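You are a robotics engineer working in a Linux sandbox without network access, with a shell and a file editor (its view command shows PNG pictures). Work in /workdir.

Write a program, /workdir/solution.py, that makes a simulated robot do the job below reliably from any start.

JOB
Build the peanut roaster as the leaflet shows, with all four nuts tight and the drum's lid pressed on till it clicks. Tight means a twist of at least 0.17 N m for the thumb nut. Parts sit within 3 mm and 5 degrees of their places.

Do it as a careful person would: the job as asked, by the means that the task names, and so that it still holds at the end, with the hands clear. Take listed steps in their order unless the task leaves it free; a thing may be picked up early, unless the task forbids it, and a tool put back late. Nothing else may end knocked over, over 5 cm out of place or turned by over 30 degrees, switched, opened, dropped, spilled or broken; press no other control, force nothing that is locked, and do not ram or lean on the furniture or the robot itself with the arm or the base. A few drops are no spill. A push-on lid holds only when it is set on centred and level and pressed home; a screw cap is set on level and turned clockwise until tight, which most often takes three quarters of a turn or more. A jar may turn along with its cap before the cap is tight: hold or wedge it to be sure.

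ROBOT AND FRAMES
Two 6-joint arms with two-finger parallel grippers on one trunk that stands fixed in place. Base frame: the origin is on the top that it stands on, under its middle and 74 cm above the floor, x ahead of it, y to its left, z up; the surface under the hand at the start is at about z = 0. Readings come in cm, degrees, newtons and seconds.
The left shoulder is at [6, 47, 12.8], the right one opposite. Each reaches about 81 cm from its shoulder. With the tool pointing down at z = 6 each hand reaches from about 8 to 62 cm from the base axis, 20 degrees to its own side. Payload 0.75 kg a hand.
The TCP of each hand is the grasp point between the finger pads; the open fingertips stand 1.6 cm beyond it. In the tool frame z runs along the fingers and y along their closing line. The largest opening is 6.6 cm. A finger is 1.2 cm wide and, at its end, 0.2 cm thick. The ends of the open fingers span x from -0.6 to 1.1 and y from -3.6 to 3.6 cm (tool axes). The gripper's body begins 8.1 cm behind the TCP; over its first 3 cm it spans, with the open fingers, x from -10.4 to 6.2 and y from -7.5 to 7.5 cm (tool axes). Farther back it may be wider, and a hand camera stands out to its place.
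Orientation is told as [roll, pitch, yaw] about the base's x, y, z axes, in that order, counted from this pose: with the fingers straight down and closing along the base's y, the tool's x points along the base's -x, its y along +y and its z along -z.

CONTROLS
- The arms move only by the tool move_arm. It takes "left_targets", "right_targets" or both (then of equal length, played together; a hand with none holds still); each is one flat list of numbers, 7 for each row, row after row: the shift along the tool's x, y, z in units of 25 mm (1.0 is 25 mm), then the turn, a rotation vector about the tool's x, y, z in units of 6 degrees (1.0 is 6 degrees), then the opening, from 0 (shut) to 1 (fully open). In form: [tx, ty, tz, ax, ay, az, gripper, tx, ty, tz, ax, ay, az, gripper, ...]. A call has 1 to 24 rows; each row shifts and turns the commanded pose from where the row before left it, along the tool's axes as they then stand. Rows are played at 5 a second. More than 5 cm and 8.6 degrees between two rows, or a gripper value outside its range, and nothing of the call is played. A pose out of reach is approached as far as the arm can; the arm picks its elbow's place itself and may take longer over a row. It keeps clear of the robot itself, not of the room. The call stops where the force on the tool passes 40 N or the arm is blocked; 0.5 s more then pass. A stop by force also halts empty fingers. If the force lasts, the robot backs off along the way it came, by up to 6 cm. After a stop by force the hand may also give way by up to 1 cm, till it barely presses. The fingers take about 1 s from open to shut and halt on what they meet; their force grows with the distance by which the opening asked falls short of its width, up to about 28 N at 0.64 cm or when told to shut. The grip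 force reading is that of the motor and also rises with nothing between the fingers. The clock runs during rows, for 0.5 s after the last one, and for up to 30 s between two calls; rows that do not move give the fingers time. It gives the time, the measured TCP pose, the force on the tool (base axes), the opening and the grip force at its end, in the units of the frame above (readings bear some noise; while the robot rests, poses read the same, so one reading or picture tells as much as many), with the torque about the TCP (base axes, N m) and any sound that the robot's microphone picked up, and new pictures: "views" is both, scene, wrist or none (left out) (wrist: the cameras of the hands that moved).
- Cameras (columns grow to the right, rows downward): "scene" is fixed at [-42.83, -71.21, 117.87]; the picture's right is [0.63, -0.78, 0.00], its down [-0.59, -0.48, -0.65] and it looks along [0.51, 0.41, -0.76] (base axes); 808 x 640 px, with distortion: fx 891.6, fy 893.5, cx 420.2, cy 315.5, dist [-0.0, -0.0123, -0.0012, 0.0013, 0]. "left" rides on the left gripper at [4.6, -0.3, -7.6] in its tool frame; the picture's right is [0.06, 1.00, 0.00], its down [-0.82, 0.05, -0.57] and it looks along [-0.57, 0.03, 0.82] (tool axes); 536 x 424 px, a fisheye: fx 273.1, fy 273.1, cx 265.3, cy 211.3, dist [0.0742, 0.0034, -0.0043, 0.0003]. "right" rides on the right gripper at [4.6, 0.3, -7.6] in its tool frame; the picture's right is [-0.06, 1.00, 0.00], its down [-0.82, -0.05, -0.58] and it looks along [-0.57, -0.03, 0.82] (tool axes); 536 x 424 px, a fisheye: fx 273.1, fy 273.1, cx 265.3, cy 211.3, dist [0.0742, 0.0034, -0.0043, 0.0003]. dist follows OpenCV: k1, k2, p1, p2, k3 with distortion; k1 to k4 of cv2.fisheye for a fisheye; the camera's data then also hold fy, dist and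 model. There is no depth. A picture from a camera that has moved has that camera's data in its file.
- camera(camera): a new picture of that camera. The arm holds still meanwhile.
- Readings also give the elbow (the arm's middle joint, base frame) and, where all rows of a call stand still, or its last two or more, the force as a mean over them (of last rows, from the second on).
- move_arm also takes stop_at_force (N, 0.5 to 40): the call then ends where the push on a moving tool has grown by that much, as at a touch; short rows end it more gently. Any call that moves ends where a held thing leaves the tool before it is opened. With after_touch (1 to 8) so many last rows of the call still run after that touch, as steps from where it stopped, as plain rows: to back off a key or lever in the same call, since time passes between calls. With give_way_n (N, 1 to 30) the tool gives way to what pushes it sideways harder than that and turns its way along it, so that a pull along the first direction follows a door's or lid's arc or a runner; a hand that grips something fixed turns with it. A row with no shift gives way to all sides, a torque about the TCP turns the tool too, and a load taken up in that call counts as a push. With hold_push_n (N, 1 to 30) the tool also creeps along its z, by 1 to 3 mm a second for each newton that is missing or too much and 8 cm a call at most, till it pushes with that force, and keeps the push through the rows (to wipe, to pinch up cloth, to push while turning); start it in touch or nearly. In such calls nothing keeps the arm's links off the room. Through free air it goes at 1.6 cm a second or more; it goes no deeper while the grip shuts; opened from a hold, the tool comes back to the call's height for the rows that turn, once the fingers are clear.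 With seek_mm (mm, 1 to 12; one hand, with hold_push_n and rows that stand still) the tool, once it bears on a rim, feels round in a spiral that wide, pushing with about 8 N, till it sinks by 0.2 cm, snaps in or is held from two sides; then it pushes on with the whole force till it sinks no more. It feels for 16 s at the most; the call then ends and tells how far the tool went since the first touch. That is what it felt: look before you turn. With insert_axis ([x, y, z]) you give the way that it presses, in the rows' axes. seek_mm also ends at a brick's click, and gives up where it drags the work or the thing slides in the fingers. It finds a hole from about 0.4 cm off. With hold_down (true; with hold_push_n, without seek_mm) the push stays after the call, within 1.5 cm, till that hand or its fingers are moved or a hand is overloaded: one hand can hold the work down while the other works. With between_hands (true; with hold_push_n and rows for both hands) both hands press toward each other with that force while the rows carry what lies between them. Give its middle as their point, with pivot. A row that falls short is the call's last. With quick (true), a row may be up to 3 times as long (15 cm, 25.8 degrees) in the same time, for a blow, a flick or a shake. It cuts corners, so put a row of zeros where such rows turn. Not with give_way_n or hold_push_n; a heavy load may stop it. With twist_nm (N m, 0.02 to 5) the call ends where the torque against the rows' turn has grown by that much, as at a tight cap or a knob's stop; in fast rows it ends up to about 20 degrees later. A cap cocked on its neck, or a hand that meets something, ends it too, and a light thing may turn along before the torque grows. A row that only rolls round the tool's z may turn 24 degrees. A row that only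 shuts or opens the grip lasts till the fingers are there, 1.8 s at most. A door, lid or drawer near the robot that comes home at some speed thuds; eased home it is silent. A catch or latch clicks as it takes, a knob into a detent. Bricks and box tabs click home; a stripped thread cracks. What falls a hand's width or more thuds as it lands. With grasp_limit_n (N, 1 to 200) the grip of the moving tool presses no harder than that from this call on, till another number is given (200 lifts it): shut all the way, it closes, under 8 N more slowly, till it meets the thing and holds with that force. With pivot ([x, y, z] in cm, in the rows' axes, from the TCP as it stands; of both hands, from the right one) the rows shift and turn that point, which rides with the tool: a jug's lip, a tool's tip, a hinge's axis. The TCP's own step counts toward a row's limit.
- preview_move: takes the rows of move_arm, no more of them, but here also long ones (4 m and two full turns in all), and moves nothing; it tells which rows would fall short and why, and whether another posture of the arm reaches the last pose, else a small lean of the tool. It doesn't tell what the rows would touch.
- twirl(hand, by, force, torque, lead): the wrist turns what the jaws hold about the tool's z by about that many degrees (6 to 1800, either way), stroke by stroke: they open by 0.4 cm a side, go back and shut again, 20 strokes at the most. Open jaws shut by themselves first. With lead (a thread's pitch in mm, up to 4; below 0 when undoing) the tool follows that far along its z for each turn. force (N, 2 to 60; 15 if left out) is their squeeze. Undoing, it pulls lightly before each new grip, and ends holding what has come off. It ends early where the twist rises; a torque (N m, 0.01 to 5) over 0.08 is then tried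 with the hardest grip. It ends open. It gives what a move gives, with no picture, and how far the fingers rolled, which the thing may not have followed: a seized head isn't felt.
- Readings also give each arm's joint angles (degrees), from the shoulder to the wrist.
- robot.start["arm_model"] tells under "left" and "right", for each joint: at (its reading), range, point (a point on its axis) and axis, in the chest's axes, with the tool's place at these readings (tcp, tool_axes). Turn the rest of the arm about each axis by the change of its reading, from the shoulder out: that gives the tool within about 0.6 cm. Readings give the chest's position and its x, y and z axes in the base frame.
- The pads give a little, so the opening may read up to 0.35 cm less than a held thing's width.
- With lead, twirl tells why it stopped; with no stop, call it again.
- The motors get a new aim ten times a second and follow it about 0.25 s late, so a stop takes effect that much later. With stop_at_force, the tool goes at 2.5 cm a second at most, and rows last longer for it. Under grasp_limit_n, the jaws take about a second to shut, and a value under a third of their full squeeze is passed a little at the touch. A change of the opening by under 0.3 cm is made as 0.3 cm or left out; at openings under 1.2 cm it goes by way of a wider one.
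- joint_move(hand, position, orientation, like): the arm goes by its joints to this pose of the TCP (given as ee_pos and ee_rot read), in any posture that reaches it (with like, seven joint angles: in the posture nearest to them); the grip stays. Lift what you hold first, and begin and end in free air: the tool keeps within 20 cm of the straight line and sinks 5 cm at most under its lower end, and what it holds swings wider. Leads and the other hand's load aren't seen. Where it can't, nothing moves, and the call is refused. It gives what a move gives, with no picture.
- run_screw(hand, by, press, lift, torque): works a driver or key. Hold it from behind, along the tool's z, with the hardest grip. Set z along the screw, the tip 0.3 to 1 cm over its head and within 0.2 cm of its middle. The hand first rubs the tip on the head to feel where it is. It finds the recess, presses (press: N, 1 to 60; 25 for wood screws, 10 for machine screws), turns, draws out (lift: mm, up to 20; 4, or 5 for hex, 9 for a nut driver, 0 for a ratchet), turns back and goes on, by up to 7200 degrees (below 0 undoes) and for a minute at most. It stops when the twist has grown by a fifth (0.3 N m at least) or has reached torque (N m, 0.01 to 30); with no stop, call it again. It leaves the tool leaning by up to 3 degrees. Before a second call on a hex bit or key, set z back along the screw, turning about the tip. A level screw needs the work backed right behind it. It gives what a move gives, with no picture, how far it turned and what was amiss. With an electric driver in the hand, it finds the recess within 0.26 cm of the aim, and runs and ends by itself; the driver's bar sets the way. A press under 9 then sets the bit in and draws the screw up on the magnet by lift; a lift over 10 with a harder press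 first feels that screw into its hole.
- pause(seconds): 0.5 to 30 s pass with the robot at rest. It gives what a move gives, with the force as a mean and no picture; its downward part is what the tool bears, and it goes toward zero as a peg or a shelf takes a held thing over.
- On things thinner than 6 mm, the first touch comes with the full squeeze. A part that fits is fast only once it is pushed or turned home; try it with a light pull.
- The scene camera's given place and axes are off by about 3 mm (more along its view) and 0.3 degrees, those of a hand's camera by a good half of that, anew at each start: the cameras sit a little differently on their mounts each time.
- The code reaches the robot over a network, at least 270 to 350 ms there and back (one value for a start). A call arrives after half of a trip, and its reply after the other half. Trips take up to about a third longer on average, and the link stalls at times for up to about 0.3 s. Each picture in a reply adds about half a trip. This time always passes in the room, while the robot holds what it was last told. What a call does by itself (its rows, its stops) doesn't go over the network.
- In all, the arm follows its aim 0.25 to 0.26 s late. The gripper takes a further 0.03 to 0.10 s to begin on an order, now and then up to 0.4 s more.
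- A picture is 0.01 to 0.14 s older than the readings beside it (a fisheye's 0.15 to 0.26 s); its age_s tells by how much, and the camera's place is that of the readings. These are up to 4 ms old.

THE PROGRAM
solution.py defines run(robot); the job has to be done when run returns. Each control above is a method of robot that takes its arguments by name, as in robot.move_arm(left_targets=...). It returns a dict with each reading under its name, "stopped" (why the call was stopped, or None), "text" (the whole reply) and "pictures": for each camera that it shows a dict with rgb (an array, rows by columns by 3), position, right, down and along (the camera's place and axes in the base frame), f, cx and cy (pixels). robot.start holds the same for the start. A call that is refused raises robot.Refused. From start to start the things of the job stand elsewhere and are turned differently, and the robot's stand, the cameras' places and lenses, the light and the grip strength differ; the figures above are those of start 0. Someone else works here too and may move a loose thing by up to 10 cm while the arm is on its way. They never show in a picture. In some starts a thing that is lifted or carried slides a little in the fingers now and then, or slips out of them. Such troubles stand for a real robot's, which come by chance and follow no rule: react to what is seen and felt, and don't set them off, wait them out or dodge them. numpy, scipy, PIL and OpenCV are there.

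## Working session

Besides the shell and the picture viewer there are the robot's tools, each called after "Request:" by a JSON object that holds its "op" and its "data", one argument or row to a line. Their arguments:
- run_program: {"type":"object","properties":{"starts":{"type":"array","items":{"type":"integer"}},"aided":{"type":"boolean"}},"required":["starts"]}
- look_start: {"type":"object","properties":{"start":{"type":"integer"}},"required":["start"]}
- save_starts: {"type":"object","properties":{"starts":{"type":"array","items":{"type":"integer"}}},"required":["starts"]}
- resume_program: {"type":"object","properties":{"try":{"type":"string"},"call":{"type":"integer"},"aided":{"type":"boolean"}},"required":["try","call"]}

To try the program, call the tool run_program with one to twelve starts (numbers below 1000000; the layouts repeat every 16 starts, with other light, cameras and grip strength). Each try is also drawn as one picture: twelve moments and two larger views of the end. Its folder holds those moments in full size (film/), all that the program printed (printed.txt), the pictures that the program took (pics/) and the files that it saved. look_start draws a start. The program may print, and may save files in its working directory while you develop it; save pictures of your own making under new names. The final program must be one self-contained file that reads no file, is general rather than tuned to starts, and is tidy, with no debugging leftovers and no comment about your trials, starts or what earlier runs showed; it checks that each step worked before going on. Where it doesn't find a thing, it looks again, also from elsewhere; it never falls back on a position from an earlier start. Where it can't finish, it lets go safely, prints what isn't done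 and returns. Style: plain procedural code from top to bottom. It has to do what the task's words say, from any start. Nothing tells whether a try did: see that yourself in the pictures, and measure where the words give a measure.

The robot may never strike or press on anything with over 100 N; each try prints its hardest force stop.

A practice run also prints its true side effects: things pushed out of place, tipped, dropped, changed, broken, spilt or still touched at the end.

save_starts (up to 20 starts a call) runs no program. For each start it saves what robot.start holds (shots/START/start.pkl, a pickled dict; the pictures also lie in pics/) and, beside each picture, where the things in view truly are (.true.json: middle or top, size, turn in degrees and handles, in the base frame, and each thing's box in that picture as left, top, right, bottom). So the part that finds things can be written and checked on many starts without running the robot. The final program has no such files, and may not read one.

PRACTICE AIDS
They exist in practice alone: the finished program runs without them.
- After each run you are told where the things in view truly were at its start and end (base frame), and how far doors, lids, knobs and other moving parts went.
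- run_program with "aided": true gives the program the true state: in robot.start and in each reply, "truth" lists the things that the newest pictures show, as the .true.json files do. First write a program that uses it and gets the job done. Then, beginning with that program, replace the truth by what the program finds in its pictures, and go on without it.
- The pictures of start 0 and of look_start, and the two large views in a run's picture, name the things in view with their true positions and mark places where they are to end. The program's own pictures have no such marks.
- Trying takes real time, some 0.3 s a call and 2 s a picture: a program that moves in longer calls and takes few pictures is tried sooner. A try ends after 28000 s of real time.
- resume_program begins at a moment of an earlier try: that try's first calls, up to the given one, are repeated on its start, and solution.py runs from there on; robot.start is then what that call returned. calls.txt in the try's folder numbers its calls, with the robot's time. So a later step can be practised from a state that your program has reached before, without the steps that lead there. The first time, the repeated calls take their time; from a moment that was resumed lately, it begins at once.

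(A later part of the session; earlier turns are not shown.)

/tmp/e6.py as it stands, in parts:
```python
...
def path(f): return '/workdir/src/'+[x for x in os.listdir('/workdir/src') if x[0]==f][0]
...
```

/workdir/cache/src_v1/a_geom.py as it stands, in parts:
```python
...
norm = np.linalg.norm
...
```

View /workdir/runs/031_start67/film.png

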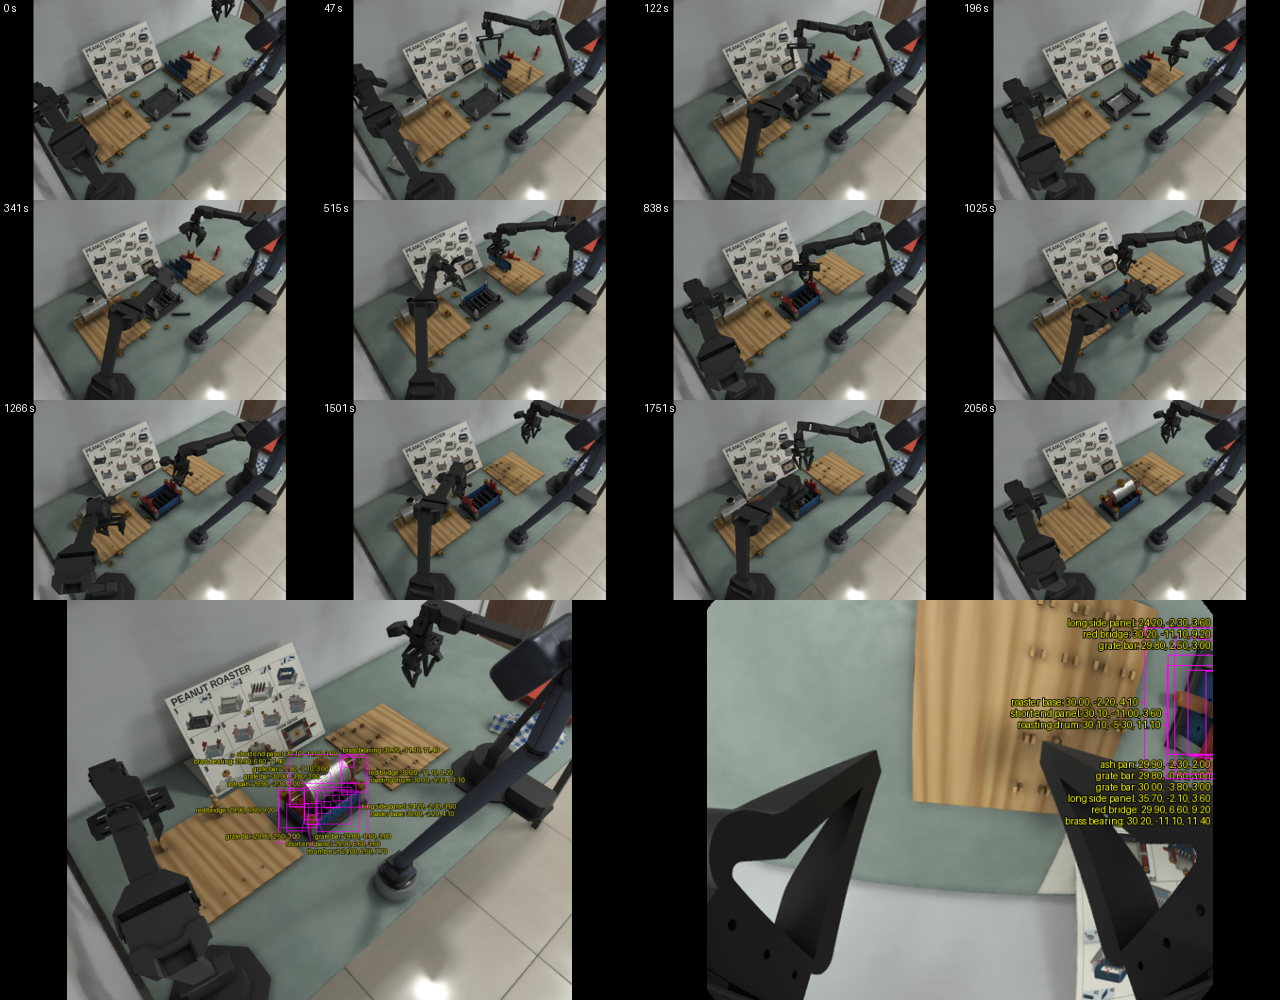

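```bash
cd /workdir && grep -n -A16 "^def wall_room\|^def link_bodies\|^def within_reach" src/*.py | cut -d- -f3- | cut -c1-170; grep -n "wall\|\"edge\"" src/*.py | cut -c1-190; grep -l "upper arm" runs/*/notes.txt runs/*/printed.txt 2>/dev/null
```

```text
src/c_kin.py:41:def wall_room(hand, q):
    """How far the upper arm stays from the wall on the left."""
    waist, lean = np.radians(q[..., 0:1]), np.radians(q[..., 1:2] + ELBOW_SET)
    x, y, z = UPPER_LINK["corners"].T
    leftward = (x * np.cos(lean) + z * np.sin(lean)) * np.sin(waist) + y * np.cos(waist)
    return WORLD["wall"] - SHOULDERS[hand][1] - leftward.max(axis=-1)


def body_room(hand, tools):
    """About how far the hand, at these poses, stays outside the space that the robot keeps free round the arm's foot."""
    balls = np.array([[0, 3.3, -2.1, 9.9], [0, 3.1, -9.3, 12.2], [-11.9, 4.1, -10.6, 5.6]])
    balls = np.vstack([balls, balls * [1, -1, 1, 1]])
    places = balls[:, :3] @ np.swapaxes(tools[..., :3, :3], -1, -2) + tools[..., None, :3, 3] - SHOULDERS[hand] * [1, 1, 0]
    return (norm(np.maximum(np.abs(places) - [3.3, 2.5, 5.5], 0), axis=-1) - balls[:, 3]).min(axis=-1)


src/c_kin.py:57:def within_reach(hand, q):
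    return np.all((q > JOINT_LOW) & (q < JOINT_HIGH), axis=-1) & (wall_room(hand, q) > 0.3)


def read_tool(reply, hand):
    return pose(reply[hand + "_ee_pos"], Rotation.from_euler("xyz", reply[hand + "_ee_rot"], degrees=True).as_matrix() @ DOWN)


def camera_pose(picture):
    u, _, vt = np.linalg.svd(np.c_[picture["right"], picture["down"], picture["along"]])
    return pose(picture["position"], u @ vt)


def arm_errors(hand, numbers):
    """An arm's errors from 18 numbers: those of its six readings, of its footing and of its gripper's seat."""
    return {"numbers": numbers, "readings": numbers[:6], "gripper": step_pose(numbers[12:]),
            "footing": shift(*SHOULDERS[hand]) @ step_pose(numbers[6:12]) @ shift(*-SHOULDERS[hand])}

src/c_kin.py:94:def link_bodies(hand, q):
    frames = joint_frames(hand, q)
    return [body(UPPER_LINK, frames[1]), body(FORE_LINK, frames[3])]
src/b_models.py:22:    wall = [box(-7.25, 7.25, 4.11, 4.4, 0.38, 1.38)]
src/b_models.py:23:    wall += [box(a, b, 4.11, 4.4, 1.38, 2) for a, b in zip(cuts[::2], cuts[1::2])]
src/b_models.py:25:    return make_shape([box(-7.25, 7.25, -4.4, 4.4, 0, 0.38)] + mirrored(wall, [1]) + mirrored([end], [0]))
src/c_kin.py:41:def wall_room(hand, q):
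src/c_kin.py:42:    """How far the upper arm stays from the wall on the left."""
src/c_kin.py:46:    return WORLD["wall"] - SHOULDERS[hand][1] - leftward.max(axis=-1)
src/c_kin.py:58:    return np.all((q > JOINT_LOW) & (q < JOINT_HIGH), axis=-1) & (wall_room(hand, q) > 0.3)
src/e_move.py:15:WORLD = {"things": [], "edge": 57.0, "wall": 59.5, "bumps": 0}
src/e_move.py:181:    if not np.all((corners > JOINT_LOW - 8) & (corners < JOINT_HIGH + 3)) or wall_room(hand, corners).min() < -0.5:
src/g_find.py:99:    usable = (FLOOR[..., 1] < WORLD["edge"]) & (np.min([norm(FLOOR - SHOULDERS[hand], axis=2) for hand in HANDS], axis=0) < 70)
src/h_plan.py:36:    fixed = [(TABLE, np.eye(4)), (BACK_WALL, np.eye(4)), (POLE, np.eye(4)), (WALL, shift(y=WORLD["wall"]))]
src/h_plan.py:51:    return np.where(within_reach(hand, q) & (room > -0.5), cost + np.exp(-np.abs(wall_room(hand, q))) + 4 * np.exp(-room), np.inf)
src/h_plan.py:67:    wall, foot = wall_room(hand, np.array(steps)), body_room(hand, tools)
src/h_plan.py:68:    if wall.min() < min(wall[0], 0.1) - 0.1 or foot.min() < min(foot[0], foot[-1], 1.7) - 0.2:
src/i_act.py:33:    WORLD["edge"] = find_table_edge(views)
src/i_act.py:34:    WORLD["wall"] = WORLD["edge"] + 2.5
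src/i_act.py:86:    WORLD["wall"] -= 1.0 * (hand == "left" and "upper arm" in ROBOT["reply"]["stopped"])
runs/019_start0/notes.txt
runs/022_start9/notes.txt
runs/025_start19/notes.txt
runs/005_start0/printed.txt
runs/031_start67/printed.txt
```

```bash
cd /workdir && python - <<'E'
import json,glob,os
import numpy as np
T={int(l.split()[0]):l.split()[1] for l in open('runs/031_start67/calls.txt')}
fs=sorted(glob.glob('runs/031_start67/pics/*_left.json'),key=lambda f:int(os.path.basename(f).split('_')[0]))
last=None
for f in fs:
    n=int(os.path.basename(f).split('_')[0]);j=json.load(open(f))
    if n>560 and n<900 and (last is None or np.linalg.norm(np.subtract(j['position'],last))>4): print(n,T.get(n),j['position'],np.round(j['along'],2))
    last=j['position']
E
cat src/c_kin.py | sed -n 1,96p
```

```text
562 1104.2 [15.59, 18.58, 9.67] [ 0.56  0.05 -0.83]
566 1114.2 [16.38, 4.38, 14.59] [ 0.05 -0.54 -0.84]
583 1150.2 [37.88, 12.41, 22.38] [-0.36 -0.89 -0.28]
702 1356.5 [17.83, 38.38, 17.31] [ 0.17  0.06 -0.98]
705 1363.8 [17.98, 38.46, 10.91] [ 0.17  0.06 -0.98]
710 1368.3 [16.12, 5.31, 15.57] [ 0.04 -0.21 -0.98]
719 1389.8 [15.19, 8.53, 9.68] [ 0.16 -0.5  -0.85]
725 1402.4 [32.0, 8.69, 19.14] [ 0.51 -0.23 -0.83]
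736 1422.2 [31.92, 8.76, 23.06] [ 0.52 -0.23 -0.82]
742 1431.8 [31.63, 6.63, 17.39] [ 0.57  0.07 -0.82]
858 1641.4 [32.15, 4.37, 22.53] [ 0.5   0.32 -0.8 ]
861 1649.0 [23.05, 17.11, 14.43] [ 0.37 -0.68 -0.63]
864 1651.3 [23.06, 17.48, 7.81] [ 0.35 -0.72 -0.6 ]
868 1655.5 [20.41, 7.66, 9.53] [-0.47 -0.84 -0.26]
883 1690.3 [15.84, 4.52, 16.04] [ 0.14 -0.53 -0.84]
886 1699.1 [15.88, 4.7, 9.6] [ 0.12 -0.52 -0.84]
892 1712.7 [20.56, 8.49, 18.85] [ 0.51 -0.21 -0.83]


# ---------------------------------------------------------------- the arms
# Joint angles are: waist, shoulder, elbow, forearm roll, wrist pitch, wrist roll, with the signs of the right arm.

HANDS = ("left", "right")
SHOULDERS = {"left": np.array([6.0, 47.0, 12.8]), "right": np.array([6.0, -47.0, 12.8])}
UPPER_ARM, FOREARM, HAND, ELBOW_SET = 30.585, 30.0, 19.97, 11.23
JOINT_LOW = np.array([-170.0, -70.0, 26.0, -170.0, 12.0, -170.0])
JOINT_HIGH = np.array([170.0, 67.0, 160.0, 170.0, 122.0, 170.0])
DOWN = np.diag([-1.0, 1.0, -1.0])


def joint_frames(hand, q):
    """The frame after each joint, and last that of the tool."""
    frames = [pose(SHOULDERS[hand]) @ spin(z=q[0])]
    for link in (spin(y=q[1] + ELBOW_SET), shift(z=UPPER_ARM) @ spin(y=q[2] - ELBOW_SET), spin(z=q[3]),
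                 shift(z=FOREARM) @ spin(y=q[4]), spin(z=q[5]), shift(z=HAND)):
        frames.append(frames[-1] @ link)
    return frames


def tool_at(hand, q):
    return joint_frames(hand, q)[-1]


def joints_for(hand, tools):
    """The joint angles for one tool pose or many; the elbow reads straight where a pose is out of reach."""
    wrist = tools[..., :3, 3] - HAND * tools[..., :3, 2] - SHOULDERS[hand]
    x, y, z = wrist[..., 0], wrist[..., 1], wrist[..., 2]
    waist = np.arctan2(y, x)
    bend = np.arccos(np.clip((x * x + y * y + z * z - UPPER_ARM ** 2 - FOREARM ** 2) / (2 * UPPER_ARM * FOREARM), -1, 1))
    lean = np.arctan2(np.hypot(x, y), z) - np.arctan2(FOREARM * np.sin(bend), UPPER_ARM + FOREARM * np.cos(bend))
    forearm = Rotation.from_euler("ZY", np.stack([waist, lean + bend], axis=-1)).as_matrix()
    rest = np.swapaxes(forearm, -1, -2) @ tools[..., :3, :3]
    angles = [waist, lean, bend, np.arctan2(rest[..., 1, 2], rest[..., 0, 2]),
              np.arccos(np.clip(rest[..., 2, 2], -1, 1)), np.arctan2(rest[..., 2, 1], -rest[..., 2, 0])]
    return np.degrees(np.stack(angles, axis=-1)) + [0, -ELBOW_SET, ELBOW_SET, 0, 0, 0]


def wall_room(hand, q):
    """How far the upper arm stays from the wall on the left."""
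    waist, lean = np.radians(q[..., 0:1]), np.radians(q[..., 1:2] + ELBOW_SET)
    x, y, z = UPPER_LINK["corners"].T
    leftward = (x * np.cos(lean) + z * np.sin(lean)) * np.sin(waist) + y * np.cos(waist)
    return WORLD["wall"] - SHOULDERS[hand][1] - leftward.max(axis=-1)


def body_room(hand, tools):
    """About how far the hand, at these poses, stays outside the space that the robot keeps free round the arm's foot."""
    balls = np.array([[0, 3.3, -2.1, 9.9], [0, 3.1, -9.3, 12.2], [-11.9, 4.1, -10.6, 5.6]])
    balls = np.vstack([balls, balls * [1, -1, 1, 1]])
    places = balls[:, :3] @ np.swapaxes(tools[..., :3, :3], -1, -2) + tools[..., None, :3, 3] - SHOULDERS[hand] * [1, 1, 0]
    return (norm(np.maximum(np.abs(places) - [3.3, 2.5, 5.5], 0), axis=-1) - balls[:, 3]).min(axis=-1)


def within_reach(hand, q):
    return np.all((q > JOINT_LOW) & (q < JOINT_HIGH), axis=-1) & (wall_room(hand, q) > 0.3)


def read_tool(reply, hand):
    return pose(reply[hand + "_ee_pos"], Rotation.from_euler("xyz", reply[hand + "_ee_rot"], degrees=True).as_matrix() @ DOWN)


def camera_pose(picture):
    u, _, vt = np.linalg.svd(np.c_[picture["right"], picture["down"], picture["along"]])
    return pose(picture["position"], u @ vt)


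def arm_errors(hand, numbers):
    """An arm's errors from 18 numbers: those of its six readings, of its footing and of its gripper's seat."""
    return {"numbers": numbers, "readings": numbers[:6], "gripper": step_pose(numbers[12:]),
            "footing": shift(*SHOULDERS[hand]) @ step_pose(numbers[6:12]) @ shift(*-SHOULDERS[hand])}


def true_tool(errors, hand, q):
    """Where the tool truly is at the joint readings q."""
    return errors["footing"] @ tool_at(hand, q + errors["readings"]) @ errors["gripper"]


def readings_for(errors, hand, tools):
    """The joint readings at which the tool truly has these poses."""
    return joints_for(hand, inv(errors["footing"]) @ tools @ inv(errors["gripper"])) - errors["readings"]


def finger_frames(tool, opening):
    return [(FINGERS[side], tool @ shift(y=side * opening / 2)) for side in (-1, 1)]


def hand_bodies(tool, opening):
    return [body(*finger) for finger in finger_frames(tool, opening)] + [body(PALM, tool)]


def link_bodies(hand, q):
    frames = joint_frames(hand, q)
    return [body(UPPER_LINK, frames[1]), body(FORE_LINK, frames[3])]
```

```bash
cd /workdir && cmp solution.py cache/final_v1.py && echo same && ls runs | tail -30 && ls runs/025_start19 runs/031_start67 && wc -l src/*
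```

```text
same
028_start59
028_start60
028_start61
028_start62
029_start48
029_start49
029_start52
029_start53
029_start59
029_start60
029_start61
029_start62
030_start30
030_start48
030_start49
030_start52
030_start53
030_start59
030_start60
030_start61
031_start64
031_start65
031_start66
031_start67
031_start68
031_start69
031_start70
031_start71
031_start72
031_start73
runs/025_start19:
calls.txt
dump_1029.pkl
dump_1050.pkl
dump_1101.pkl
dump_1271.pkl
dump_1286.pkl
dump_1312.pkl
dump_1333.pkl
dump_1364.pkl
dump_223.pkl
dump_672.pkl
dump_679.pkl
film.png
log.pkl
notes.txt
printed.txt
solution.py
survey.pkl

runs/031_start67:
calls.txt
film
film.png
pics
printed.txt
solution.py
   246 src/a_geom.py
   111 src/b_models.py
    96 src/c_kin.py
   175 src/d_see.py
   188 src/e_move.py
    96 src/f_survey.py
   278 src/g_find.py
   506 src/h_plan.py
   605 src/i_act.py
   211 src/j_fit.py
   497 src/k_build.py
    14 src/z_run.py
  3023 total
```

```bash
cd /workdir && cat src/c_kin.py
```

```text
# ---------------------------------------------------------------- the arms
# Joint angles are: waist, shoulder, elbow, forearm roll, wrist pitch, wrist roll, with the signs of the right arm.

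HANDS = ("left", "right")
SHOULDERS = {"left": np.array([6.0, 47.0, 12.8]), "right": np.array([6.0, -47.0, 12.8])}
UPPER_ARM, FOREARM, HAND, ELBOW_SET = 30.585, 30.0, 19.97, 11.23
JOINT_LOW = np.array([-170.0, -70.0, 26.0, -170.0, 12.0, -170.0])
JOINT_HIGH = np.array([170.0, 67.0, 160.0, 170.0, 122.0, 170.0])
DOWN = np.diag([-1.0, 1.0, -1.0])


def joint_frames(hand, q):
    """The frame after each joint, and last that of the tool."""
    frames = [pose(SHOULDERS[hand]) @ spin(z=q[0])]
    for link in (spin(y=q[1] + ELBOW_SET), shift(z=UPPER_ARM) @ spin(y=q[2] - ELBOW_SET), spin(z=q[3]),
                 shift(z=FOREARM) @ spin(y=q[4]), spin(z=q[5]), shift(z=HAND)):
        frames.append(frames[-1] @ link)
    return frames


def tool_at(hand, q):
    return joint_frames(hand, q)[-1]


def joints_for(hand, tools):
    """The joint angles for one tool pose or many; the elbow reads straight where a pose is out of reach."""
    wrist = tools[..., :3, 3] - HAND * tools[..., :3, 2] - SHOULDERS[hand]
    x, y, z = wrist[..., 0], wrist[..., 1], wrist[..., 2]
    waist = np.arctan2(y, x)
    bend = np.arccos(np.clip((x * x + y * y + z * z - UPPER_ARM ** 2 - FOREARM ** 2) / (2 * UPPER_ARM * FOREARM), -1, 1))
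    lean = np.arctan2(np.hypot(x, y), z) - np.arctan2(FOREARM * np.sin(bend), UPPER_ARM + FOREARM * np.cos(bend))
    forearm = Rotation.from_euler("ZY", np.stack([waist, lean + bend], axis=-1)).as_matrix()
    rest = np.swapaxes(forearm, -1, -2) @ tools[..., :3, :3]
    angles = [waist, lean, bend, np.arctan2(rest[..., 1, 2], rest[..., 0, 2]),
              np.arccos(np.clip(rest[..., 2, 2], -1, 1)), np.arctan2(rest[..., 2, 1], -rest[..., 2, 0])]
    return np.degrees(np.stack(angles, axis=-1)) + [0, -ELBOW_SET, ELBOW_SET, 0, 0, 0]


def wall_room(hand, q):
    """How far the upper arm stays from the wall on the left."""
    waist, lean = np.radians(q[..., 0:1]), np.radians(q[..., 1:2] + ELBOW_SET)
    x, y, z = UPPER_LINK["corners"].T
    leftward = (x * np.cos(lean) + z * np.sin(lean)) * np.sin(waist) + y * np.cos(waist)
    return WORLD["wall"] - SHOULDERS[hand][1] - leftward.max(axis=-1)


def body_room(hand, tools):
    """About how far the hand, at these poses, stays outside the space that the robot keeps free round the arm's foot."""
    balls = np.array([[0, 3.3, -2.1, 9.9], [0, 3.1, -9.3, 12.2], [-11.9, 4.1, -10.6, 5.6]])
    balls = np.vstack([balls, balls * [1, -1, 1, 1]])
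    places = balls[:, :3] @ np.swapaxes(tools[..., :3, :3], -1, -2) + tools[..., None, :3, 3] - SHOULDERS[hand] * [1, 1, 0]
    return (norm(np.maximum(np.abs(places) - [3.3, 2.5, 5.5], 0), axis=-1) - balls[:, 3]).min(axis=-1)


def within_reach(hand, q):
    return np.all((q > JOINT_LOW) & (q < JOINT_HIGH), axis=-1) & (wall_room(hand, q) > 0.3)


def read_tool(reply, hand):
    return pose(reply[hand + "_ee_pos"], Rotation.from_euler("xyz", reply[hand + "_ee_rot"], degrees=True).as_matrix() @ DOWN)


def camera_pose(picture):
    u, _, vt = np.linalg.svd(np.c_[picture["right"], picture["down"], picture["along"]])
    return pose(picture["position"], u @ vt)


def arm_errors(hand, numbers):
    """An arm's errors from 18 numbers: those of its six readings, of its footing and of its gripper's seat."""
    return {"numbers": numbers, "readings": numbers[:6], "gripper": step_pose(numbers[12:]),
            "footing": shift(*SHOULDERS[hand]) @ step_pose(numbers[6:12]) @ shift(*-SHOULDERS[hand])}


def true_tool(errors, hand, q):
    """Where the tool truly is at the joint readings q."""
    return errors["footing"] @ tool_at(hand, q + errors["readings"]) @ errors["gripper"]


def readings_for(errors, hand, tools):
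    """The joint readings at which the tool truly has these poses."""
    return joints_for(hand, inv(errors["footing"]) @ tools @ inv(errors["gripper"])) - errors["readings"]


def finger_frames(tool, opening):
    return [(FINGERS[side], tool @ shift(y=side * opening / 2)) for side in (-1, 1)]


def hand_bodies(tool, opening):
    return [body(*finger) for finger in finger_frames(tool, opening)] + [body(PALM, tool)]


def link_bodies(hand, q):
    frames = joint_frames(hand, q)
    return [body(UPPER_LINK, frames[1]), body(FORE_LINK, frames[3])]
```

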